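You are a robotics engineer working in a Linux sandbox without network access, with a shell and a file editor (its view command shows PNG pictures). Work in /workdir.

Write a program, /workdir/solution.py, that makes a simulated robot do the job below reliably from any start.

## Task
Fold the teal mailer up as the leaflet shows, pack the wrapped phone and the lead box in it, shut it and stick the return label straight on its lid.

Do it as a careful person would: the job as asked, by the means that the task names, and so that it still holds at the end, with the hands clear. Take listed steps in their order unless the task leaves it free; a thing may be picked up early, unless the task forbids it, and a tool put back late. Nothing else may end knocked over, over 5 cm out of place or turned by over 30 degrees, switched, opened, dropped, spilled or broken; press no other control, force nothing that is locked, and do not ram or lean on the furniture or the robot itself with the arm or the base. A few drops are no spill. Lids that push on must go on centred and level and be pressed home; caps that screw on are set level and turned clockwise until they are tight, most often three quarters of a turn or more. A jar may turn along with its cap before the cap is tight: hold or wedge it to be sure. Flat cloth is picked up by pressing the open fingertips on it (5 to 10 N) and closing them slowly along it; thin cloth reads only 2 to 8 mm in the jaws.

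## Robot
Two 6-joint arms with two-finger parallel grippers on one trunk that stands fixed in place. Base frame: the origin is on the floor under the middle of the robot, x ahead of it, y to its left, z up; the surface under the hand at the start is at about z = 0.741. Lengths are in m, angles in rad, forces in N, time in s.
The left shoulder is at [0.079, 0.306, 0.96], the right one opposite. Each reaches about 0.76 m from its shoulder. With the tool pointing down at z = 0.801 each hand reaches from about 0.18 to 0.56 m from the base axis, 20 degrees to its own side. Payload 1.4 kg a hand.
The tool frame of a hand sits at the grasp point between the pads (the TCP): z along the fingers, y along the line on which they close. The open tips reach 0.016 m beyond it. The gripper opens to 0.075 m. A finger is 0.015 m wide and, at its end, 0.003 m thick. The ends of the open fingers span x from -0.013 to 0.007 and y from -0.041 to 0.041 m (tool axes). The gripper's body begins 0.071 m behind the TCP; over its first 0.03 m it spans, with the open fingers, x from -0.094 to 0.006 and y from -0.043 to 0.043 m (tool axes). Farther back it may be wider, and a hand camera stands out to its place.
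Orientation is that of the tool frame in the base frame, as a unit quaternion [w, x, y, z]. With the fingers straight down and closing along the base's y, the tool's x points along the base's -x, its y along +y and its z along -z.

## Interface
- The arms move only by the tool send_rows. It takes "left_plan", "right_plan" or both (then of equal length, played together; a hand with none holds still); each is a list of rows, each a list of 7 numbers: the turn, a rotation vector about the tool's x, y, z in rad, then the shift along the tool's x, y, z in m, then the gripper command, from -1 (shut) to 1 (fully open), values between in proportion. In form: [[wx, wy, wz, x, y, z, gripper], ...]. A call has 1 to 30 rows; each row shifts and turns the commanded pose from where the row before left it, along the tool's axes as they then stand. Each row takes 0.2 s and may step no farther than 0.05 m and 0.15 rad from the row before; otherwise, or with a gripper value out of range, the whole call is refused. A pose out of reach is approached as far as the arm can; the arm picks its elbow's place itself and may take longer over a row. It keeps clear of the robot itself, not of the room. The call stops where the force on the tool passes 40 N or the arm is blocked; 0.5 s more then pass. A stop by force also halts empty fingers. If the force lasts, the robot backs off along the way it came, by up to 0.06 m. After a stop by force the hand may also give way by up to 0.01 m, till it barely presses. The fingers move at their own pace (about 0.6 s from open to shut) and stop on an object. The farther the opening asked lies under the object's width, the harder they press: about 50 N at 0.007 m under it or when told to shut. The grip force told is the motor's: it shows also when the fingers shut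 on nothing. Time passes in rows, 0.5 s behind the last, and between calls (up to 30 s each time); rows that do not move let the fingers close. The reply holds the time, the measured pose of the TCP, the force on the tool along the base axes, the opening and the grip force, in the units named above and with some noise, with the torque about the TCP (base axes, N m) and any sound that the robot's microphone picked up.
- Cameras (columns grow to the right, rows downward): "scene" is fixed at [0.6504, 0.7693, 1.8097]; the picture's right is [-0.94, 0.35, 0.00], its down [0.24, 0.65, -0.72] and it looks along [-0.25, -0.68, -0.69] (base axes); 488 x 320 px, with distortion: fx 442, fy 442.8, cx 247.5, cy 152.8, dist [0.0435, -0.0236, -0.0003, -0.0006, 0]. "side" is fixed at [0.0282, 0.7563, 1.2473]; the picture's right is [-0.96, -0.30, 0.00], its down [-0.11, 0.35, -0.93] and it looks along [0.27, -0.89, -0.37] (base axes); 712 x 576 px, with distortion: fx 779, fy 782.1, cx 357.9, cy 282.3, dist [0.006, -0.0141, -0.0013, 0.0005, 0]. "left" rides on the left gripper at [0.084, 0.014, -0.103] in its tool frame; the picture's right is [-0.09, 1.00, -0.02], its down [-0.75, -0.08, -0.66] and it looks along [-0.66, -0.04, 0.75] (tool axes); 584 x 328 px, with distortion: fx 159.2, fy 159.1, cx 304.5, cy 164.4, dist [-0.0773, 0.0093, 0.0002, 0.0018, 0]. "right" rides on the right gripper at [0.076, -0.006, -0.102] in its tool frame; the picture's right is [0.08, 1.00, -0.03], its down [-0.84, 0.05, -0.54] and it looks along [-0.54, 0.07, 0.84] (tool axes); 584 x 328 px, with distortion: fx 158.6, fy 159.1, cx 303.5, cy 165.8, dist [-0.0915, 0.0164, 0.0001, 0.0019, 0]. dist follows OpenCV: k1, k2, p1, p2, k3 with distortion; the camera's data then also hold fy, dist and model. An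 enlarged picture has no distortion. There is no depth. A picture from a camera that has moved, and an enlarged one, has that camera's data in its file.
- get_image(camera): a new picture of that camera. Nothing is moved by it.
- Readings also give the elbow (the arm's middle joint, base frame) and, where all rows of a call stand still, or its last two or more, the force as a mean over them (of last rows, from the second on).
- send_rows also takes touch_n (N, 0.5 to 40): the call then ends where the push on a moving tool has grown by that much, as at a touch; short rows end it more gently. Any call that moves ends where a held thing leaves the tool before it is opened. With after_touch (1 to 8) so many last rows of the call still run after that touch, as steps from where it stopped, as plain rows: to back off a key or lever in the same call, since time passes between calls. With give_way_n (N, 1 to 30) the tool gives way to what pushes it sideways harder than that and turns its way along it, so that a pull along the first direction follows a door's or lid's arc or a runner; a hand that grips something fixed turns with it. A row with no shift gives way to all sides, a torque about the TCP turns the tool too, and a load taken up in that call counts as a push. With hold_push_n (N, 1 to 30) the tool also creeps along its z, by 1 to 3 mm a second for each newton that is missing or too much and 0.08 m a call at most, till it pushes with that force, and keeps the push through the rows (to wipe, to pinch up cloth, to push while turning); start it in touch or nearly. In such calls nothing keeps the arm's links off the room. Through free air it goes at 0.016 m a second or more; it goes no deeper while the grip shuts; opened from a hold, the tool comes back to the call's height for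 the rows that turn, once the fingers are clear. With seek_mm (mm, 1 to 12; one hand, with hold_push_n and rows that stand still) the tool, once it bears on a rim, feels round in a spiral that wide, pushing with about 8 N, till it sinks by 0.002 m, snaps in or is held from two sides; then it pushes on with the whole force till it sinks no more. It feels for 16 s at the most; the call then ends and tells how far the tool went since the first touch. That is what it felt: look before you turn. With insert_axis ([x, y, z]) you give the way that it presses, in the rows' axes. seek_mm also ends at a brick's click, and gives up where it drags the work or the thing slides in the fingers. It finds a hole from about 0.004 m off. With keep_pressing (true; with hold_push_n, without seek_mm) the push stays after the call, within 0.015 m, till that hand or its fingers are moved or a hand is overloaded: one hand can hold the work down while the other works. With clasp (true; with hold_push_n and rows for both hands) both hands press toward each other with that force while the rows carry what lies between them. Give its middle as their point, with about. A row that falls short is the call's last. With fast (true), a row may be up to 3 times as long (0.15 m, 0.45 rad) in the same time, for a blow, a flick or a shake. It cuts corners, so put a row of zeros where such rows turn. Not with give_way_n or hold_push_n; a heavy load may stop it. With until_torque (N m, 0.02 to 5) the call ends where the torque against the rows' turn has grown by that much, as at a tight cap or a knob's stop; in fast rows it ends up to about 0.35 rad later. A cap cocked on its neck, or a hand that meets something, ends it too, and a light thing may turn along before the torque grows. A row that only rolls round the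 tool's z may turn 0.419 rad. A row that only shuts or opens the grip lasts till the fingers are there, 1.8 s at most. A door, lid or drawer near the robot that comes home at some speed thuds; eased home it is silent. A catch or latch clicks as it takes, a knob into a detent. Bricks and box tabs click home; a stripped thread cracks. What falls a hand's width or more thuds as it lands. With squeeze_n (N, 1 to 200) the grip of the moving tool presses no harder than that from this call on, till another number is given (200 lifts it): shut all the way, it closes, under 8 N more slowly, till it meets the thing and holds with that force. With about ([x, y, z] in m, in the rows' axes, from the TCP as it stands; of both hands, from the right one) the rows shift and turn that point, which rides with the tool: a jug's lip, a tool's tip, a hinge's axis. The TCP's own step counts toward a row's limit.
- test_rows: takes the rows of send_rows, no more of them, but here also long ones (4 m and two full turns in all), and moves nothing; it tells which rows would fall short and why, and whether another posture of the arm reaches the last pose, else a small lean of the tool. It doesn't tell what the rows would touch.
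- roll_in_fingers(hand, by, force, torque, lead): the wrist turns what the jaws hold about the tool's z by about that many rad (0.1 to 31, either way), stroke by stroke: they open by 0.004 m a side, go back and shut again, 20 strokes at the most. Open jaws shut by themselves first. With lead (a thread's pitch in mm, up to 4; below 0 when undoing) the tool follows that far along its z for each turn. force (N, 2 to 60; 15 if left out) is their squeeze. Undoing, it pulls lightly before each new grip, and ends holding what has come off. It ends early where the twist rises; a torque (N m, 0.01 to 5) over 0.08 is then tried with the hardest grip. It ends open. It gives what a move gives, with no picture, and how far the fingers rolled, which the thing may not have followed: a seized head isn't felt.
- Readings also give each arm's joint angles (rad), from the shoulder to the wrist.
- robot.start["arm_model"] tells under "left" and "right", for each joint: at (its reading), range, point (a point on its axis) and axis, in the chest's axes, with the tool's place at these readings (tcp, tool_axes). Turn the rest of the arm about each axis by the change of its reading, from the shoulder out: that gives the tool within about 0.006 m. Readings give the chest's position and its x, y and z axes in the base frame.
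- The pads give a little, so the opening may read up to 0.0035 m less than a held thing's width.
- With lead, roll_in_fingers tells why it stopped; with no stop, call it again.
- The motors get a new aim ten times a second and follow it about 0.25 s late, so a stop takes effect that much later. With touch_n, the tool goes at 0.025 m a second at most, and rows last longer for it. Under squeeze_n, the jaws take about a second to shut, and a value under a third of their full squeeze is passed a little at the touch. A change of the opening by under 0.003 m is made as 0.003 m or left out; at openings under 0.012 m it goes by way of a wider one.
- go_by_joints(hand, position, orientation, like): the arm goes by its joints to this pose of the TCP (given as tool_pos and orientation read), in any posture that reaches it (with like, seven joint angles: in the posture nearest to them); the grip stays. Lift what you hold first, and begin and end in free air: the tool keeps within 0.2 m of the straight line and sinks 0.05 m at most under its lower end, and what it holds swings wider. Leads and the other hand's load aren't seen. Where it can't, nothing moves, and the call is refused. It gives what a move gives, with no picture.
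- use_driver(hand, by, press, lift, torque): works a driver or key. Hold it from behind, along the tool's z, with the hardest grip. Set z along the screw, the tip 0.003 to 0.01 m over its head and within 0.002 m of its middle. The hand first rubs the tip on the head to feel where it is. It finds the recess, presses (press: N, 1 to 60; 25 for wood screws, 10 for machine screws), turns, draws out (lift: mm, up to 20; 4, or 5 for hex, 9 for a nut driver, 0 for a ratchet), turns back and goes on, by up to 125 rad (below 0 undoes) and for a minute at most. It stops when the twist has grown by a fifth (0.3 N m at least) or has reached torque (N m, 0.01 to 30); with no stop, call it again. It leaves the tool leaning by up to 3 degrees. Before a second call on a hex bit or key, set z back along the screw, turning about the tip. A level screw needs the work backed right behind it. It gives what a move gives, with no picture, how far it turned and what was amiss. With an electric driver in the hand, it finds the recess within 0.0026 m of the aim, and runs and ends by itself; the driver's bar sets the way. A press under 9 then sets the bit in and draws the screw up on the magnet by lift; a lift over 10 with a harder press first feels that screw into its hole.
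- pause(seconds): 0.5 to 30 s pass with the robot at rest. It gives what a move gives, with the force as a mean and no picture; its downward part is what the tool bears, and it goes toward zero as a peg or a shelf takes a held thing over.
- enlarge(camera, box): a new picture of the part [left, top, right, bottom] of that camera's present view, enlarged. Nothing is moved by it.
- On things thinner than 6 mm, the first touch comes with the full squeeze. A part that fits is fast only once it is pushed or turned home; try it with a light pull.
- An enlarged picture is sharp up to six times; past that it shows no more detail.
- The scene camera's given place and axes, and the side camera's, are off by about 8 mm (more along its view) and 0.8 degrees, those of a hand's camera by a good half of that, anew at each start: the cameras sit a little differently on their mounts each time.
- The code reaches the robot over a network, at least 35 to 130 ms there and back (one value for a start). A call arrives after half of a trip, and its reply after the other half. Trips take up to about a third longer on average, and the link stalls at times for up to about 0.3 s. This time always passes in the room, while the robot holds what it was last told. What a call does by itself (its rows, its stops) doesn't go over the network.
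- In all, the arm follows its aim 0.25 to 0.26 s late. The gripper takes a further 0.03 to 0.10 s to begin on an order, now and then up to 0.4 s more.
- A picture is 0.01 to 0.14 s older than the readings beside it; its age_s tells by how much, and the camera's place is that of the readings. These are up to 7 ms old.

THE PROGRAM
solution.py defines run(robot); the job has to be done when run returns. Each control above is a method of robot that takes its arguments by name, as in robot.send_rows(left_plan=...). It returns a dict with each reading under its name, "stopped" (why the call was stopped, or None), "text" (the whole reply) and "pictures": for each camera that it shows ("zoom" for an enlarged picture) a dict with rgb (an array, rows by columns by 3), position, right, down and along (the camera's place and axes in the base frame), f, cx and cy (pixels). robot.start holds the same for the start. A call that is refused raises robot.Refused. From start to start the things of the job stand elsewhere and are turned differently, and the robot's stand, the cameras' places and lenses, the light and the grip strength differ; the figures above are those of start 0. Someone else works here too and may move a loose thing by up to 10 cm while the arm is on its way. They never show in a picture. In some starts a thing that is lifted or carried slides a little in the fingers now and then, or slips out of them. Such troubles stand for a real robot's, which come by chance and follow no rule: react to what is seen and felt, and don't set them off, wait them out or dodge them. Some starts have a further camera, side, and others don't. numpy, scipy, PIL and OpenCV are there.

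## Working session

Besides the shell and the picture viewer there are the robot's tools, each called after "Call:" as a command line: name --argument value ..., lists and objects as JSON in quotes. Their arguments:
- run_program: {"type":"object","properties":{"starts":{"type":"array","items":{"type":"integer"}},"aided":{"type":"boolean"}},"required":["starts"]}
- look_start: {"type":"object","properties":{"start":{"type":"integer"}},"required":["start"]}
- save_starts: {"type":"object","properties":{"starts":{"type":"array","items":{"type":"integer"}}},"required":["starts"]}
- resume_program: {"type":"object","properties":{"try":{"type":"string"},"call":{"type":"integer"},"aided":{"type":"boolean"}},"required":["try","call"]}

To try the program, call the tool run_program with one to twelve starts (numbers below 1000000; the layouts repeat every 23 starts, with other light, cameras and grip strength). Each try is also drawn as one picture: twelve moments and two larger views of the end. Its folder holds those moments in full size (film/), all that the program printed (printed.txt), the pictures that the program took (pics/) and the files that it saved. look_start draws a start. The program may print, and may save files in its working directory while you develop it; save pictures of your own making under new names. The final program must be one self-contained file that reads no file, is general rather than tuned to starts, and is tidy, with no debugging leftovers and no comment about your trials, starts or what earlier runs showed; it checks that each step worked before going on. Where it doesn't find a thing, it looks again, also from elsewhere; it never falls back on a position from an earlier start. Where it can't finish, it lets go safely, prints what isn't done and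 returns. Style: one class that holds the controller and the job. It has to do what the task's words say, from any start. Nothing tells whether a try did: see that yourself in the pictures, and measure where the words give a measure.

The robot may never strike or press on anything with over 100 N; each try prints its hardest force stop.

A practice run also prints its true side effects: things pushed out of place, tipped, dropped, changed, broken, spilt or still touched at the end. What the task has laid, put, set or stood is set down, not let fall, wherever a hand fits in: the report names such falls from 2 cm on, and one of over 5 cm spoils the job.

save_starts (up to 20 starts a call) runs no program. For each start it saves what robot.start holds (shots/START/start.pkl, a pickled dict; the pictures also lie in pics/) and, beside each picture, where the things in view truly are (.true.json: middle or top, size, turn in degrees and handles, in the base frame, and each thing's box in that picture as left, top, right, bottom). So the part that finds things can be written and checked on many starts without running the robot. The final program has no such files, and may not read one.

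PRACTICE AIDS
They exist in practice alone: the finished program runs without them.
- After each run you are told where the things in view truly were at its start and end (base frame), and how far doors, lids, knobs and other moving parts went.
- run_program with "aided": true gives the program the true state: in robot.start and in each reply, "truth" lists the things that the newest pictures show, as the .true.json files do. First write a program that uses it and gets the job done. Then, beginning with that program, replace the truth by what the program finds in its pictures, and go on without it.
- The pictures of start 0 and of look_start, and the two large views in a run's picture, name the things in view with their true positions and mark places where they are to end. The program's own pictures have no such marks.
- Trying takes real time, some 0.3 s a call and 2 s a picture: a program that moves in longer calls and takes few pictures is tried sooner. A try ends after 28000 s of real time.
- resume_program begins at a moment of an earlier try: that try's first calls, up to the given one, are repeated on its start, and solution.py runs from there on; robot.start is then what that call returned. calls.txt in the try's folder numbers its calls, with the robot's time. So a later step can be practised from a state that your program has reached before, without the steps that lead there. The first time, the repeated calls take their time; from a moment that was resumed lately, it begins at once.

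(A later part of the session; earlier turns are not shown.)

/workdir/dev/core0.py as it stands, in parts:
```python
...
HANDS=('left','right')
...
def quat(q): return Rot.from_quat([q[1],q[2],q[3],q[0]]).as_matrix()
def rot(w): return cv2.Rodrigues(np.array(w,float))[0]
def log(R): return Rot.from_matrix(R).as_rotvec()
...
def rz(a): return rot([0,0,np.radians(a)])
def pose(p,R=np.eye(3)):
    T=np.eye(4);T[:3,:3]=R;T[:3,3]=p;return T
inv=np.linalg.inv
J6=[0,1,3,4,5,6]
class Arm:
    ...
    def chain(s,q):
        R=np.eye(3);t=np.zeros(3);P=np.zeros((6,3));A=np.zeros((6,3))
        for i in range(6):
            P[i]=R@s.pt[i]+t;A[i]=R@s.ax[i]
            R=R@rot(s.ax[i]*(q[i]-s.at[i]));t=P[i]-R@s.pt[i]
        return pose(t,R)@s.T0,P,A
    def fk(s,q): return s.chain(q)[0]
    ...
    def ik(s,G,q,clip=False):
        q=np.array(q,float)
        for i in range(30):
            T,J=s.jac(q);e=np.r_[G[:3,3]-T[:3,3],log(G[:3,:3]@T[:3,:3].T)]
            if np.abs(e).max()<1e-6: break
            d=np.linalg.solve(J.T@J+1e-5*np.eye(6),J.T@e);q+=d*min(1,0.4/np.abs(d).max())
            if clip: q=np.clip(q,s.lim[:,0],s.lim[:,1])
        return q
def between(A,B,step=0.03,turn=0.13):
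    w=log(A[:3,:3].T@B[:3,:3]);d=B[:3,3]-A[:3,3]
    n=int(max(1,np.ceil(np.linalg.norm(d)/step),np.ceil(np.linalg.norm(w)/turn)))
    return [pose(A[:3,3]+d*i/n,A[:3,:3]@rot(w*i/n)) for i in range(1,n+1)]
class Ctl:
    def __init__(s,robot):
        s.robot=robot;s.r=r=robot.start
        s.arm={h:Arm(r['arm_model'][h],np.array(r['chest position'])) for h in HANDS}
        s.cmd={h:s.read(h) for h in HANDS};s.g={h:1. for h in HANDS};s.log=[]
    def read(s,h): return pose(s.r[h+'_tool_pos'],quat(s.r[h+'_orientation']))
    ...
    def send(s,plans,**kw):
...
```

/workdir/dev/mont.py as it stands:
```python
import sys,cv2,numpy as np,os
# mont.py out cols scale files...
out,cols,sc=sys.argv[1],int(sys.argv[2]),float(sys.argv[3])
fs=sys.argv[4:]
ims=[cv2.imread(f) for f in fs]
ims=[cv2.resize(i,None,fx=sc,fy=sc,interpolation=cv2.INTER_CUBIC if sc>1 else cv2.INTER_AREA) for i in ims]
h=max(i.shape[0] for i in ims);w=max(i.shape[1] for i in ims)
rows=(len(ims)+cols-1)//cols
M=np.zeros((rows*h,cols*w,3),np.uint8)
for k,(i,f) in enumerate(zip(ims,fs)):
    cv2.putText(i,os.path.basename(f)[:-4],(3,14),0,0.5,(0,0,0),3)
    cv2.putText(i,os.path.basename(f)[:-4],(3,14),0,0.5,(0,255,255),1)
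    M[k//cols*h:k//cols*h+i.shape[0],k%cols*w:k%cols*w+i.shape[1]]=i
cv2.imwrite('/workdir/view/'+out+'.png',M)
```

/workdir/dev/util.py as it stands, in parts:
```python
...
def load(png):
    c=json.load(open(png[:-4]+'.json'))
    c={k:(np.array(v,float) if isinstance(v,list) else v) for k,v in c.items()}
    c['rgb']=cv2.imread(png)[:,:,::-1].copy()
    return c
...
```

```bash
cd /workdir/dev; cat > vis0.py <<'E'
HALF=[(0,-103.2),(5.2,-104.7),(9,-108.5),(10.5,-113.6),(88.5,-113.6),(88.5,-112.2),(114.8,-110.5),(140,-96.6),(140,-62.7),(135.8,-58.5),(135.8,-56.7),(148.7,-56.7),(148.7,-53.8),(209.4,-50.6),(209.4,50.6),(148.7,53.8),(148.7,56.7),(135.8,56.7),(135.8,58.5),(140,62.7),(140,96.4),(114.8,110.4),(88.5,112.2),(88.5,117.3),(99.3,121.5),(107.5,128.1),(115.7,136.9),(124,148.6),(132.3,162.6),(132.3,201.3),(82.5,219.3),(82.5,224),(78.3,224),(78.3,255),(76.8,263.3),(72.6,270.1),(65.7,274.7),(57.5,276.3),(0,276.3)]
OUT=np.array(HALF+[(-u,v) for u,v in HALF[-2:0:-1]])/1000
def edge_samples(poly,step=0.005,minlen=0.006):
    P=[];N=[]
    for a,b in zip(poly,np.roll(poly,-1,0)):
        L=np.linalg.norm(b-a)
        if L<minlen: continue
        n=max(1,int(L/step));t=(b-a)/L
        for i in range(n): P.append(a+(b-a)*(i+.5)/n);N.append(t)
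    z=np.zeros((len(P),1))
    return np.c_[P,z],np.c_[N,z]
EP,ET=edge_samples(OUT)
def campose(c):
    u,_,v=np.linalg.svd(np.array([c['right'],c['down'],c['along']]).T)
    return pose(c['position'],u@v)
def pix(c,q):
    z=np.maximum(q[...,2],1e-3);x,y=q[...,0]/z,q[...,1]/z
    if 'dist' in c:
        k1,k2,p1,p2,k3=c['dist'];r=x*x+y*y;s=1+r*(k1+r*(k2+r*k3))
        x,y=x*s+2*p1*x*y+p2*(r+2*x*x),y*s+p1*(r+2*y*y)+2*p2*x*y
    return np.stack([x*c['f']+c['cx'],y*c.get('fy',c['f'])+c['cy']],-1)
def tf(T,P): return P@T[:3,:3].T+T[:3,3]
def teal(c):
    a=c['rgb'].astype(np.float32)
    return cv2.GaussianBlur((a[...,1]+a[...,2])/2-1.25*a[...,0],(0,0),0.7)
def fit_flat(c,X,ranges=(25,18,12,8,5,3,3)):
    """X: mailer in camera frame"""
    F=teal(c);H,W=F.shape
    for rg in ranges:
        q=tf(X,EP);p=pix(c,q);t=pix(c,tf(X,EP+1e-3*ET))-p;t/=np.linalg.norm(t,axis=1)[:,None]+1e-9
        n=np.c_[-t[:,1],t[:,0]]
        s=np.arange(-rg-2,rg+2.01,0.5);g=(p[:,None]+s[None,:,None]*n[:,None]).astype(np.float32)
        pr=cv2.remap(F,g[...,0],g[...,1],cv2.INTER_LINEAR,borderMode=cv2.BORDER_REPLICATE)
        d=(pr[:,2:-6]+pr[:,3:-5]-pr[:,5:-3]-pr[:,6:-2])/2
        dd=d*(pr[:,:-8]>8)*(pr[:,8:]<0.5*pr[:,:-8])
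        k=np.clip(dd.argmax(1),1,d.shape[1]-2);i=np.arange(len(k))
        a,b,e=d[i,k-1],d[i,k],d[i,k+1]
        off=s[k+4]+0.5*np.clip(0.5*(a-e)/np.minimum(a-2*b+e,-1e-6),-1,1)
        ok=(dd[i,k]>8)&(p[:,0]>2)&(p[:,0]<W-3)&(p[:,1]>2)&(p[:,1]<H-3)&(q[:,2]>0.02)
        tgt=(p+off[:,None]*n)[ok];nn=n[ok];E=EP[ok]
        if ok.sum()<20: return X,0,9,None
        for it in range(4):
            r=((pix(c,tf(X,E))-tgt)*nn).sum(1);J=np.zeros((len(r),6))
            for j in range(6):
                v=np.zeros(6);v[j]=1e-5
                J[:,j]=(((pix(c,tf(X@pose(v[:3],rot(v[3:])),E))-tgt)*nn).sum(1)-r)/1e-5
            w=1/(1+(r/(0.15*rg+0.1 if it else rg))**2)
            A=J.T@(J*w[:,None]);v=-np.linalg.solve(A+np.eye(6)*1e2,J.T@(w*r));X=X@pose(v[:3],rot(v[3:]))
    inl=np.abs(r)<1
    return X,inl.sum(),np.sqrt(np.mean(r[inl]**2)),A
E
cat > c1.py <<'E'
exec(open('core0.py').read());exec(open('vis0.py').read())
import sys
for run in sys.argv[1:]:
    L=pickle.load(open(f'../runs/{run}/log.pkl','rb'));st=L['start']
    arm={h:Arm(st['arm_model'][h],np.array(st['chest position'])) for h in HANDS}
    m=[t for t in st['truth'] if t['name']=='teal mailer'][0]
    M=pose(np.array(m['centre'])+[0,0,0.0008],rz(m['yaw']))
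    out=[];prev={};ims=[]
    for e in L['log']:
        r=e['r'];qs={}
        for h in HANDS:
            T=pose(r[h+'_tool_pos'],quat(r[h+'_orientation']));qs[h]=arm[h].ik(T,np.array(r[h+'_joint angles'])[J6])
        if 'pic' in e:
            h,c,tr=e['pic'];T=pose(r[h+'_tool_pos'],quat(r[h+'_orientation']));q=np.array(r[h+'_joint angles'])[J6]
            qc=arm[h].ik(e['cmd'][h],q);C=campose(c)
            X,n,rms,A=fit_flat(c,inv(C)@M);Ct=M@inv(X);Tt=Ct@inv(C)@T
            if len(out)%3==0: print(h[0],'fk',np.round((arm[h].fk(q)-T)[:3,3]*1e3,1),'dq',np.round((q-qc)*1e3*np.sign(q-prev[h])),n,'%.2f'%rms,'tool err',np.round((Tt-T)[:3,3]*1e3,1),np.round(np.degrees(log(Tt[:3,:3]@T[:3,:3].T)),1))
            out.append(dict(h=h,q=q,qc=qc,qp=prev[h],T=T,C=C,X=X,A=A,n=n,rms=rms,f=r[h+'_ft_force'],t=r[h+'_ft_torque']))
            im=c['rgb'][:,:,::-1].copy()
            for p in pix(c,tf(X,EP)): cv2.circle(im,(int(p[0]+.5),int(p[1]+.5)),0,(0,0,255),-1)
            ims.append(im)
        prev=qs
    pickle.dump(dict(arm_model=st['arm_model'],M=M,obs=out),open(f'cal_{run}.pkl','wb'))
    cv2.imwrite('../view/a.png',np.vstack([np.hstack(ims[20*r:20*r+3]) for r in range(3)]))
E
python3 c1.py 006_start14 006_start13
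```

```text
r fk [0.2 0.2 0.5] dq [  4. -15.  -3.  -3. -20. -23.] 232 0.25 tool err [-2.6 -2.9 -1.2] [-1.3 -3.   1.3]Traceback (most recent call last):
  File "/workdir/dev/c1.py", line 20, in <module>
    for p in pix(c,tf(X,EP)): cv2.circle(im,(int(p[0]+.5),int(p[1]+.5)),0,(0,0,255),-1)
                              ~~~~~~~~~~^^^^^^^^^^^^^^^^^^^^^^^^^^^^^^^^^^^^^^^^^^^^^^^
cv2.error: OpenCV(4.12.0) :-1: error: (-5:Bad argument) in function 'circle'
> Overload resolution failed:
>  - Can't parse 'center'. Sequence item with index 0 has a wrong type
>  - Can't parse 'center'. Sequence item with index 0 has a wrong type
```

View /workdir/view/a.png

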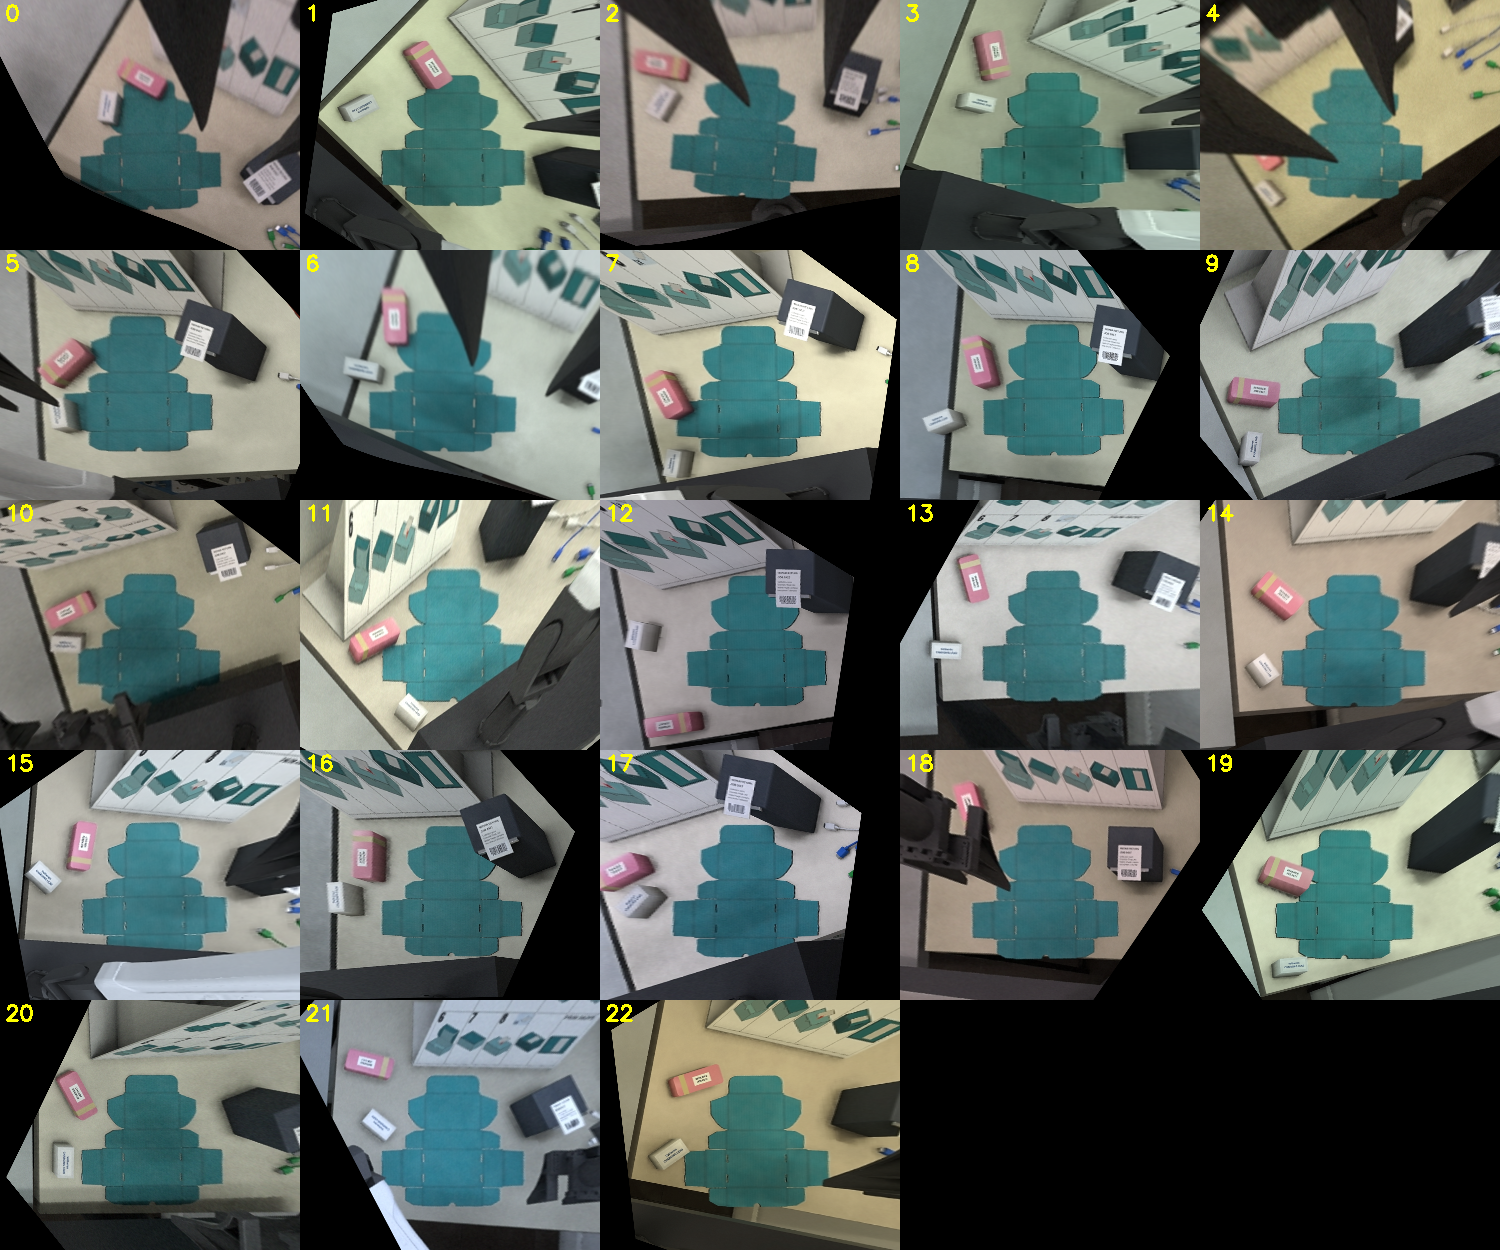

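```bash
cd /workdir/dev; sed -i 's/for p in pix(c,tf(X,EP)):/for p in np.clip(pix(c,tf(X,EP)),-9,999):/' c1.py; python3 c1.py 006_start14 006_start13
```

```text
r fk [0.2 0.2 0.5] dq [  4. -15.  -3.  -3. -20. -23.] 232 0.25 tool err [-2.6 -2.9 -1.2] [-1.3 -3.   1.3]
r fk [0.2 0.7 0.5] dq [ -5. -27. -12. -17. -19. -13.] 186 0.19 tool err [-5.4 -0.6  1.2] [-1.2 -2.2  1.8]
r fk [ 0.3 -0.6  0.2] dq [  1. -16. -14. -16. -22. -12.] 242 0.26 tool err [-3.6  0.7  6.7] [-1.5 -1.9  1.7]
r fk [0.1 0.2 0. ] dq [ -3.  -7.  -6. -13. -10. -15.] 212 0.24 tool err [-0.  -1.4 -3.3] [-0.6 -3.2  2.3]
r fk [ 0.7 -0.   0.6] dq [ -3. -18.  -9. -13. -16. -20.] 173 0.24 tool err [-1.  -2.1 -2. ] [-1.  -3.2  1.4]
r fk [ 0.4 -0.3 -0.3] dq [ -4. -18. -11.  -8.  -3. -15.] 158 0.21 tool err [ 1.5 -3.3 -1.8] [-0.3 -2.9  2.2]
r fk [ 0.  -0.1 -0.1] dq [ -6. -25.  -8.  -8. -22. -15.] 109 0.12 tool err [-8.   3.9 -2.1] [-1.5 -3.3  1. ]
r fk [ 0.7 -0.1  0.5] dq [ -4. -63. -83. -70. -13. -10.] 111 0.15 tool err [-4.3  3.3  0.2] [-1.3 -3.4  1.3]
r fk [-0.1  0.2 -0. ] dq [ -9. -31. -21. -22. -20. -11.] 217 0.27 tool err [-3.9 -0.6  2.9] [-1.1 -1.7  1.7]
r fk [0.7 0.4 0.7] dq [ -7. -15. -11.   9. -11. -15.] 173 0.20 tool err [-6.6  6.8 -0.4] [-1.3 -2.   2.4]
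r fk [-0.1 -0.1 -0.2] dq [  2. -36. -24. -29. -16.  -4.] 120 0.16 tool err [-7.   2.7 -0. ] [-2.2 -2.2  0.8]
l fk [ 0.1  0.7 -0.5] dq [-10. -24. -18. -28. -16. -20.] 139 0.19 tool err [-12.2   4.1   1.8] [-0.4  0.9  3.2]
l fk [ 0.1  0.1 -0.4] dq [ -3. -26. -31. -28.  -4. -12.] 165 0.18 tool err [-12.4  -3.6   0.5] [-2.6 -2.2  3.7]
l fk [0.5 0.1 0.3] dq [  0. -25. -15. -21. -17. -15.] 238 0.21 tool err [-13.6   2.    3.1] [-1.6  0.3  3.5]
l fk [ 0.3  0.2 -0.1] dq [ -7. -18.  -4. -13. -15. -13.] 171 0.28 tool err [-9.7  5.6  4.2] [-1.1 -1.   4.1]
l fk [ 0.4 -0.1  0.4] dq [  4. -26. -32. -24. -11. -16.] 216 0.24 tool err [-6.4 -1.   4.7] [ 1.1 -1.9  4.1]
l fk [0.5 0.4 0.3] dq [-13. -27.  -2.  -4.  12. -25.] 199 0.22 tool err [ 4.8 -4.4 -0.5] [ 2.8 -2.4  3.3]
l fk [ 0.2  0.2 -0.1] dq [-11. -23.  -7. -15. -23. -22.] 172 0.18 tool err [-4.6 -3.6  6.3] [ 0.3 -0.5  4.3]
l fk [ 0.4  0.3 -0. ] dq [ -2. -23. -24. -13. -15. -18.] 167 0.20 tool err [-8.9 -4.4  5.9] [ 1.6 -0.4  3.6]
l fk [0.2 0.  0.1] dq [ -2. -19. -14. -29. -10. -26.] 250 0.27 tool err [-3.2 -4.3  5.9] [ 1.1 -0.9  3.8]
l fk [0.6 0.4 0.5] dq [ -2. -24.  -7. -17.  -7. -14.] 186 0.24 tool err [-11.7   1.2   3.1] [-0.2 -0.1  3.8]
l fk [-0.   0.3 -0.5] dq [-11. -21. -19. -20. -26. -20.] 211 0.20 tool err [-12.8  -2.8   2.8] [-2.3 -2.1  3.8]
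r fk [-0.2  0.1 -0.2] dq [ -5. -24.   3.  -8. -18. -13.] 226 0.21 tool err [-0.6 -3.8 -7.4] [-1.4 -0.5  0.7]
r fk [-0.5  0.3 -0.3] dq [-10. -21.  -1. -14.  -9. -14.] 176 0.17 tool err [-0.5 -2.8 -6.4] [-1.7  0.   1. ]
r fk [-0.5 -0.2  0.1] dq [-10. -22. -19. -21. -15. -16.] 241 0.27 tool err [ 0.8 -2.3 -1.2] [-1.9  0.1  0.7]
r fk [0.1 0.5 0.4] dq [ -8. -28. -42. -34.   7. -19.] 220 0.27 tool err [ 0.8 -0.6 -6.5] [-1.  -0.7  1.7]
r fk [-0.2  0.5  0.2] dq [ -5. -22. -21. -21. -16. -21.] 169 0.21 tool err [ 1.9 -2.4 -6.9] [-1.6 -0.5  1.4]
r fk [-0.4  0.4  0.2] dq [ -3. -12.  -5.  -9.  11. -15.] 159 0.20 tool err [ 3.6 -5.4 -6.7] [-1.2 -0.8  1.2]
r fk [-0.5  0.7  0.1] dq [ -3. -23. -16. -14. -18.  -6.] 101 0.12 tool err [-2.9  1.1 -8.5] [-1.5 -0.9  0.6]
r fk [ 0.  -0.3 -0.4] dq [ -3. -10.   2.  -8. -15.  -3.] 99 0.11 tool err [-1.9 -2.6 -8.1] [-1.5 -1.   0.6]
r fk [-0.1  0.7  0.3] dq [ -7. -25. -13. -13. -12. -17.] 213 0.27 tool err [-0.2 -6.2 -2.8] [-1.6 -0.1  0.7]
r fk [-0.1  0.1 -0. ] dq [ -4. -18. -23.  -4. -12. -13.] 156 0.16 tool err [-2.5 -4.1 -4.6] [-1.6 -0.7  1.4]
r fk [0.1 0.2 0.1] dq [  5. -44. -31. -29. -14.   7.] 104 0.15 tool err [-3.7  1.4 -6.5] [-1.6 -0.1  0.1]
l fk [ 0.1  0.3 -0. ] dq [ -6. -22. -11. -15. -13. -16.] 156 0.20 tool err [  5.5  12.2 -13.5] [2.4 2.7 1.5]
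l fk [ 0.4  0.2 -0.3] dq [  6.  60. -90.  64. -16. -10.] 138 0.16 tool err [  5.3  13.5 -13.3] [1.6 2.2 1.4]
l fk [0.1 0.6 0.1] dq [ -2. -26. -23. -13. -15. -12.] 206 0.23 tool err [  4.6  13.3 -10.8] [2.3 1.9 1.6]
l fk [-0.1  0.7 -0.4] dq [ -5. -24.   1.   8. -19. -16.] 222 0.24 tool err [ 1.8  9.7 -8.1] [2.3 2.3 1.2]
l fk [0.  0.3 0.6] dq [ -5. -42. -48. -36. -18. -19.] 209 0.19 tool err [ 4.5 10.9 -9.6] [3.  2.1 1.7]
l fk [-0.5 -0.3  0.1] dq [ -5. -26. -31.  -4. -19. -14.] 191 0.22 tool err [ 3.  12.2 -8.9] [1.9 2.2 1.6]
l fk [-0.2 -0.   0.5] dq [ -4. -23. -16. -14. -10. -22.] 186 0.21 tool err [  5.6  12.4 -11.9] [2.3 2.3 1.4]
l fk [-0.3  0.5  0.4] dq [  6. -21. -14.  -6.  11. -15.] 215 0.27 tool err [ 4.5  9.9 -5.7] [1.9 2.2 1.9]
l fk [-0.   0.5  0.3] dq [ -3. -33. -15. -13. -12. -10.] 224 0.28 tool err [ 4.  12.5 -7.3] [2.1 1.7 1.7]
l fk [0.  0.2 0.4] dq [ -6. -24. -11. -16.  12. -12.] 231 0.22 tool err [ 3.2 11.1 -6.4] [2.4 1.8 1.9]
l fk [-0.2  0.1 -0.3] dq [ -2. -25.   4.  -4. -10.  -7.] 143 0.36 tool err [  3.4  11.1 -10.3] [1.6 2.  1.2]
```

```bash
cd /workdir/dev; cat > c2.py <<'E'
exec(open('core0.py').read())
from scipy.optimize import least_squares
import sys
def grav(arm,q):
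    T,P,A=arm.chain(q)
    coms=[(P[1]+P[2])/2,(P[2]+P[3])/2,(P[3]+P[4])/2,(P[4]+P[5])/2,(T@[-0.04,0,-0.09,1])[:3]];ms=[1.47,0.98,0.47,0.4,0.6]
    tau=np.zeros(6)
    for i in range(1,6):
        for k in range(i-1,5): tau[i]+=A[i]@np.cross(coms[k]-P[i],[0,0,-9.81*ms[k]])
    return tau
groups=dict(off=(6,.03),cam=(6,np.r_[[.004]*3,[.008]*3]),base=(6,np.r_[[.002]*3,[.001,.001,.006]]),baseL=(6,np.r_[[.01]*3,[.02]*3]),grav=(6,np.r_[[.005]*3,[.03]*3]),back=(6,.01),scale=(6,.02),tool=(6,np.r_[[.005]*3,[.03]*3]),sin=(12,.01),gs=(6,.01))
for run in sys.argv[1:]:
  D=pickle.load(open(f'cal_{run}.pkl','rb'))
  for h in HANDS:
    arm=Arm(D['arm_model'][h],np.array([0,0,.96]));O=[o for o in D['obs'] if o['h']==h and o['n']>100]
    for o in O:
        o['qq']=arm.ik(o['T'],o['q']);o['qq']=(o['qq']+o['q'])/2 if np.abs(o['qq']-o['q']).max()<.002 else o['q']
        o['g']=grav(arm,o['q']);o['s']=np.sign(o['q']-o['qp']);o['L']=np.linalg.cholesky(inv(inv(o['A'])*.3+np.diag([.0003**2]*3+[.0008**2]*3)))
    K=np.mean([inv(o['T'])@o['C'] for o in O],0);u,_,v=np.linalg.svd(K[:3,:3]);K[:3,:3]=u@v
    for use in (['off','cam','base'],['off','cam','base','grav'],['off','cam','base','back'],['off','cam','base','scale'],['off','cam','base','grav','scale'],['off','cam','base','grav','scale','back'],['off','cam','baseL','grav','scale','back','sin','gs']):
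        sg=np.concatenate([np.ones(groups[g][0])*groups[g][1] for g in use])
        def un(x):
            d={};i=0
            for g in use: d[g]=x[i:i+groups[g][0]];i+=groups[g][0]
            return d
        def errs(x):
            d=un(x*sg);z=np.zeros(6);out=[];b=d.get('base',d.get('baseL'))
            for o in O:
                q=o['qq']+d['off']+d.get('grav',z)*o['g']+d.get('back',z)*o['s']+d.get('scale',z)*(o['q']-arm.at)+d.get('gs',z)*np.tanh(o['g']/.05)
                if 'sin' in d:q=q+d['sin'][:6]*np.sin(2*o['q'])+d['sin'][6:]*np.cos(2*o['q'])
                C=pose(b[:3],rot(b[3:]))@arm.fk(q)@K@pose(d['cam'][:3],rot(d['cam'][3:]))
                E=inv(o['X'])@inv(C)@D['M'];out.append(np.r_[E[:3,3],log(E[:3,:3])])
            return np.array(out)
        f=lambda x:np.r_[np.concatenate([o['L'].T@e for o,e in zip(O,errs(x))]),x]
        r=least_squares(f,np.zeros(len(sg)),loss='soft_l1',f_scale=2,max_nfev=12)
        print(run,h,len(O),use,'cost %.0f'%r.cost,np.round(np.sqrt((errs(r.x)**2).mean(0))*1e3,1))
        if len(use)>=6:
            for k,v in un(r.x*sg).items(): print('     ',k,np.round(v*1e3,1))
E
time python3 c2.py 006_start14 006_start13
```

```text
006_start14 left 32 ['off', 'cam', 'base'] cost 520 [1.2 1.3 0.7 3.1 3.3 3.1]
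006_start14 left 32 ['off', 'cam', 'base', 'grav'] cost 434 [1.  1.1 0.7 2.4 2.6 3.1]
006_start14 left 32 ['off', 'cam', 'base', 'back'] cost 424 [0.8 1.1 1.1 3.1 3.9 2.8]
006_start14 left 32 ['off', 'cam', 'base', 'scale'] cost 391 [0.9 1.  0.7 2.2 2.8 3.2]
006_start14 left 32 ['off', 'cam', 'base', 'grav', 'scale'] cost 421 [1.  0.9 0.8 2.5 2.9 3.7]
006_start14 left 32 ['off', 'cam', 'base', 'grav', 'scale', 'back'] cost 284 [0.6 0.7 0.9 2.4 2.9 2.6]
      off [ 10.3 -22.5  16.9 -30.5  29.7  71.4]
      cam [ -6.3   1.2  -4.6 -15.4  -1.5  -1.4]
      base [-0.2  3.7 -4.2  2.4 -6.4  1.9]
      grav [  0.    2.7  -2.7  15.9 -10.    8.2]
      scale [  0.2 -14.2  -1.8   4.8  -3.9  -1.8]
      back [-3.2 -0.   0.3  0.4 -0.5  0.9]
006_start14 left 32 ['off', 'cam', 'baseL', 'grav', 'scale', 'back', 'sin', 'gs'] cost 168 [0.5 0.6 0.5 2.  2.6 2.2]
      off [  3.4  14.8  -3.3 -39.9  24.6  74.9]
      cam [ -6.    1.4  -4.5 -15.7  -1.9  -1.3]
      baseL [  9.6   3.9  -4.6   1.  -20.4 -11.2]
      grav [ 0.  -1.2 -0.  11.6 -5.9  2.5]
      scale [-12.4   6.3 -19.2 -15.9  -0.3  -1.7]
      back [-3.  -1.  -0.2  0.5 -0.7  0.4]
      sin [-1.7  5.4 -7.5  1.6  0.1  0.3 -7.9  0.  -4.6 -9.6  1.5  0.8]
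      gs [-0.   1.6 -0.3  1.3  1.7  5.5]
006_start14 right 32 ['off', 'cam', 'base'] cost 433 [1.  1.2 0.5 2.5 3.  3.1]
006_start14 right 32 ['off', 'cam', 'base', 'grav'] cost 402 [1.  1.1 0.6 3.3 2.6 3.4]
006_start14 right 32 ['off', 'cam', 'base', 'back'] cost 319 [1.  0.8 0.6 2.5 2.8 2.3]
006_start14 right 32 ['off', 'cam', 'base', 'scale'] cost 359 [0.9 1.1 0.5 2.8 2.3 2.9]
006_start14 right 32 ['off', 'cam', 'base', 'grav', 'scale'] cost 340 [0.8 1.1 0.4 2.6 2.3 2.8]
006_start14 right 32 ['off', 'cam', 'base', 'grav', 'scale', 'back'] cost 257 [0.8 0.8 0.5 2.8 2.3 2.1]
      off [  5.6 -26.5   9.4 -21.3  29.  -31.9]
      cam [ 1.5 -1.9 -5.1 -0.4  3.1 -1.2]
      base [-0.4  1.4 -4.9 -3.1 -5.1 -0.3]
      grav [ 0.   2.4 -1.1  6.6 -2.8 29.8]
      scale [  1.2 -12.6  -3.4  -3.8  -1.8   0.4]
      back [-2.5 -0.6 -0.3  0.4 -0.2 -0.2]
006_start14 right 32 ['off', 'cam', 'baseL', 'grav', 'scale', 'back', 'sin', 'gs'] cost 155 [0.5 0.5 0.4 1.8 2.1 1.8]
      off [ -3.9  -1.7   0.1 -15.9  28.3 -32. ]
      cam [ 1.3 -2.1 -4.9 -0.9  3.3 -0.9]
      baseL [  9.    3.5  -4.6  -0.2 -18.    9.1]
      grav [ -0.    0.7   1.   -0.1 -30.9   2.3]
      scale [ 8.6  2.6 11.6  7.7 -6.3 -2.2]
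      back [-2.5 -1.1 -1.   0.3 -0.2  0.1]
      sin [-0.1  0.8  7.6  0.6  4.3  2.6  3.2  0.7  1.6  7.2  2.   0.6]
      gs [-0.  -0.2  0.   3.3  1.3  6.5]
006_start13 left 32 ['off', 'cam', 'base'] cost 626 [1.4 2.2 0.8 3.4 2.7 2.7]
006_start13 left 32 ['off', 'cam', 'base', 'grav'] cost 721 [1.9 2.2 1.1 2.8 3.3 3.2]
006_start13 left 32 ['off', 'cam', 'base', 'back'] cost 434 [0.9 1.8 0.6 3.1 2.3 1.8]
006_start13 left 32 ['off', 'cam', 'base', 'scale'] cost 444 [0.9 1.8 0.6 2.4 2.  2.3]
006_start13 left 32 ['off', 'cam', 'base', 'grav', 'scale'] cost 616 [1.5 1.6 1.1 3.  3.3 3.6]
006_start13 left 32 ['off', 'cam', 'base', 'grav', 'scale', 'back'] cost 390 [0.8 1.7 0.7 2.3 2.5 2. ]
      off [-26.6 -15.6  17.4  46.   -2.4  24.5]
      cam [ 0.2 -1.9 -0.6 -3.1  5.9  2. ]
      base [ 14.1   5.1  -8.9   2.9  -8.8 -27.8]
      grav [  0.    1.2  -1.8   5.2 -26.  -12.1]
      scale [ -5.   -3.8  -8.6  -2.9 -14.3  -1. ]
      back [-2.2 -0.4  0.1 -0.6 -1.1  0.5]
006_start13 left 32 ['off', 'cam', 'baseL', 'grav', 'scale', 'back', 'sin', 'gs'] cost 277 [0.7 1.6 0.4 1.9 2.2 1.7]
      off [-10.2   0.4   4.4  41.1  -6.8  25.2]
      cam [ 0.4 -2.  -0.1 -3.3  5.8  1.8]
      baseL [ 31.4   0.8  -9.   -1.4 -23.8 -16.5]
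      grav [ -0.    0.2  -1.5   3.6 -16.3   0.6]
      scale [ -4.1  16.4 -27.2 -10.6   0.7  -1.9]
      back [-2.2 -0.8 -0.1 -0.5 -1.4 -0.2]
      sin [-5.2 -0.4 -9.1  1.4  7.2  1.3 -1.5  8.1 -6.1 -3.5  1.8  1. ]
      gs [ 0.   0.   0.5  4.3 -0.1  1.5]
006_start13 right 31 ['off', 'cam', 'base'] cost 593 [1.4 1.6 0.7 4.3 3.2 3.7]
006_start13 right 31 ['off', 'cam', 'base', 'grav'] cost 482 [1.2 1.5 0.6 2.8 2.3 3.7]
006_start13 right 31 ['off', 'cam', 'base', 'back'] cost 400 [0.9 1.5 0.7 4.2 3.2 2.8]
006_start13 right 31 ['off', 'cam', 'base', 'scale'] cost 423 [1.1 1.3 0.5 3.1 2.3 3.3]
006_start13 right 31 ['off', 'cam', 'base', 'grav', 'scale'] cost 401 [1.  1.1 0.6 2.6 1.9 3.2]
006_start13 right 31 ['off', 'cam', 'base', 'grav', 'scale', 'back'] cost 332 [0.8 1.1 0.8 2.7 2.8 2.9]
      off [-10.4  23.4  -1.   -4.6  22.8 -20.7]
      cam [-1.1 -3.7 -1.  -3.2  5.4  4. ]
      base [  7.6  -2.1  -5.   -4.9 -11.9  17.4]
      grav [ 0.  -3.2  2.4  8.8 33.9 28.7]
      scale [-7.  18.5 -7.2 -3.3 16.2  0.4]
      back [-2.7 -0.6 -0.4  0.4 -0.1  0.1]
006_start13 right 31 ['off', 'cam', 'baseL', 'grav', 'scale', 'back', 'sin', 'gs'] cost 151 [0.6 0.6 0.6 2.  1.8 2.3]
      off [-16.7   6.4  20.9 -12.7  17.4 -17.8]
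      cam [-1.6 -4.1 -0.4 -2.9  5.9  5.1]
      baseL [ 30.5   2.9  -6.2   0.6 -35.2  14.1]
      grav [ 0.   3.3 -3.4  9.9 17.8  2.5]
      scale [  1.6 -30.5 -26.8 -21.6   5.6  -0.4]
      back [-2.5 -0.7 -0.3  0.3 -0.1  0.5]
      sin [  1.1   3.9 -15.    1.7   3.7   0.8   3.5  -4.    3.2 -13.   -2.4   0.8]
      gs [ 0.   0.7  2.2  1.3 -0.5  5.5]
real	0m46.021s
user	0m50.215s
sys	0m0.052s
```

```bash
cd /workdir/dev; rm ../runs/006*/log.pkl.bak 2>/dev/null; cat > e2.py <<'E'
def run(robot):
    c=Ctl(robot);S=robot.start['pictures']['side'];h='left'
    p=np.array([0.35,0.42,1.0]);d=S['position']-p;d/=np.linalg.norm(d)
    z=np.array([0,0,-1.]);z-=d*(z@d);z/=np.linalg.norm(z)
    def shot(off,half):
        T=c.read(h);u=pix(S,tf(inv(campose(S)),tf(T,np.array(off))))
        r=robot.enlarge(camera='side',box=[int(u[0]-half*1.236),int(u[1]-half),int(u[0]+half*1.236),int(u[1]+half)])
        z=r['pictures']['zoom'];print('mm/px',1000*tf(inv(campose(S)),T[:3,3])[2]/z['f'],pix(z,tf(inv(campose(S)),T[:3,3])),c.r['left_finger_gap'])
    T=pose(p,np.c_[np.cross(d,z),d,z]);c.g[h]=-1
    c.send({h:between(c.cmd[h],T)+[T]*3});shot([-0.02,0,-0.1],130);shot([-0.03,0,-0.03],55)
    T=pose(p,np.c_[d,np.cross(z,d),z])
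    c.send({h:between(c.cmd[h],T)+[T]});shot([-0.02,0,-0.1],130);shot([0,0,-0.03],55)
    robot.enlarge(camera='left',box=[255,135,375,202])
    c.g[h]=1;c.send({h:[T]*3});shot([0,0,-0.05],80)
    robot.enlarge(camera='left',box=[235,125,395,215])
E
cat core0.py vis0.py e2.py > ../solution.py
```

```text
(no output)
```

Call:
run_program --starts '[14]' --aided true

```text
start 14: the program ran to its end; ended at 9 s after 10 calls; force stops 0; side effects: none; picture: runs/007_start14/film.png
truly, at the start (base frame, m): teal mailer middle [0.36, -0.04, 0.737], turned -100.0 degrees; wrapped phone middle [0.601, 0.161, 0.744], turned -140.0 degrees; teal mailer inside top [0.364, -0.041, 0.738], turned -100.0 degrees; lead box middle [0.392, 0.243, 0.745], turned -154.0 degrees; return label middle [0.521, -0.296, 0.811], turned -110.0 degrees; teal mailer left front ear middle [0.297, 0.085, 0.737], turned to -0.0 degrees (shut 90.0, open 0.0); teal mailer right outer wall middle [0.339, -0.159, 0.737], turned to -0.0 degrees (shut 90.0, open 0.0); teal mailer right front ear middle [0.258, -0.137, 0.737], turned to -0.0 degrees (shut 90.0, open 0.0); teal mailer left wall top middle [0.386, 0.109, 0.737], turned to 0.0 degrees (shut 90.0, open 0.0); teal mailer right wall top middle [0.334, -0.189, 0.737], turned to 0.0 degrees (shut 90.0, open 0.0); teal mailer left outer wall middle [0.381, 0.078, 0.737], turned to -0.0 degrees (shut 90.0, open 0.0); teal mailer left inner wall middle [0.391, 0.139, 0.737], turned to 0.0 degrees (shut 90.0, open 0.0); teal mailer front wall middle [0.277, -0.026, 0.737], turned to 0.0 degrees (shut 90.0, open 0.0); teal mailer right inner wall middle [0.329, -0.22, 0.737], turned to 0.0 degrees (shut 90.0,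 open 0.0); teal mailer right back ear middle [0.423, -0.166, 0.737], turned to 0.0 degrees (shut 90.0, open 0.0); teal mailer back wall middle [0.444, -0.055, 0.737], turned to -0.0 degrees (shut 90.0, open 0.0)
truly, at the end (base frame, m): teal mailer middle [0.36, -0.04, 0.737], turned -100.0 degrees; wrapped phone middle [0.601, 0.161, 0.744], turned -140.0 degrees; teal mailer inside top [0.364, -0.041, 0.738], turned -100.0 degrees; lead box middle [0.392, 0.243, 0.745], turned -154.0 degrees; return label middle [0.521, -0.296, 0.811], turned -110.0 degrees; teal mailer right outer wall middle [0.339, -0.159, 0.737], turned to -0.0 degrees (shut 90.0, open 0.0); teal mailer right front ear middle [0.258, -0.137, 0.737], turned to -0.0 degrees (shut 90.0, open 0.0); teal mailer right wall top middle [0.334, -0.189, 0.737], turned to 0.0 degrees (shut 90.0, open 0.0); teal mailer front wall middle [0.277, -0.026, 0.737], turned to 0.0 degrees (shut 90.0, open 0.0); teal mailer right inner wall middle [0.329, -0.22, 0.737], turned to 0.0 degrees (shut 90.0, open 0.0); teal mailer right back ear middle [0.423, -0.166, 0.737], turned to 0.0 degrees (shut 90.0, open 0.0); teal mailer back wall middle [0.444, -0.055, 0.737], turned to -0.0 degrees (shut 90.0, open 0.0); teal mailer left front ear middle [0.297, 0.085, 0.737], turned to -0.0 degrees (shut 90.0, open 0.0); teal mailer left outer wall middle [0.381, 0.078, 0.737], turned to -0.0 degrees (shut 90.0, open 0.0); teal mailer right lid wing middle [0.51, -0.172, 0.737], turned to 0.0 degrees (shut 90.0, open 0.0); teal mailer lid middle [0.526, -0.07, 0.737], turned to -0.0 degrees (shut 90.0, open 0.0)
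truly, parts that move: teal mailer left front ear turns from 90 (shut) to 0 (open) degrees: -0 at the start, -0 to -0 on the way, -0 at the end; teal mailer right outer wall turns from 90 (shut) to 0 (open) degrees: -0 at the start, -0 to -0 on the way, -0 at the end; teal mailer right front ear turns from 90 (shut) to 0 (open) degrees: -0 at the start, -0 to -0 on the way, -0 at the end; teal mailer left wall top turns from 90 (shut) to 0 (open) degrees: 0 at the start, 0 to 0 on the way, 0 at the end; teal mailer right wall top turns from 90 (shut) to 0 (open) degrees: 0 at the start, 0 to 0 on the way, 0 at the end; teal mailer left outer wall turns from 90 (shut) to 0 (open) degrees: -0 at the start, -0 to -0 on the way, -0 at the end; teal mailer left inner wall turns from 90 (shut) to 0 (open) degrees: 0 at the start, 0 to 0 on the way, 0 at the end; teal mailer front wall turns from 90 (shut) to 0 (open) degrees: 0 at the start, 0 to 0 on the way, 0 at the end
mm/px 0.4463412585936225 [406.855 511.92 ] 0.0
mm/px 0.18930825931360715 [521.96  444.582] 0.0
mm/px 0.44476916064355015 [366.87  507.005] 0.0
mm/px 0.18859705193605739 [364.798 448.894] 0.0
mm/px 0.2745870066564053 [365.032 472.37 ] 0.0746
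```

```bash
cd /workdir; python3 dev/mont.py a 3 0.9 $(ls -d runs/* | tail -1)/pics/*zoom.png
```

```text
(no output)
```

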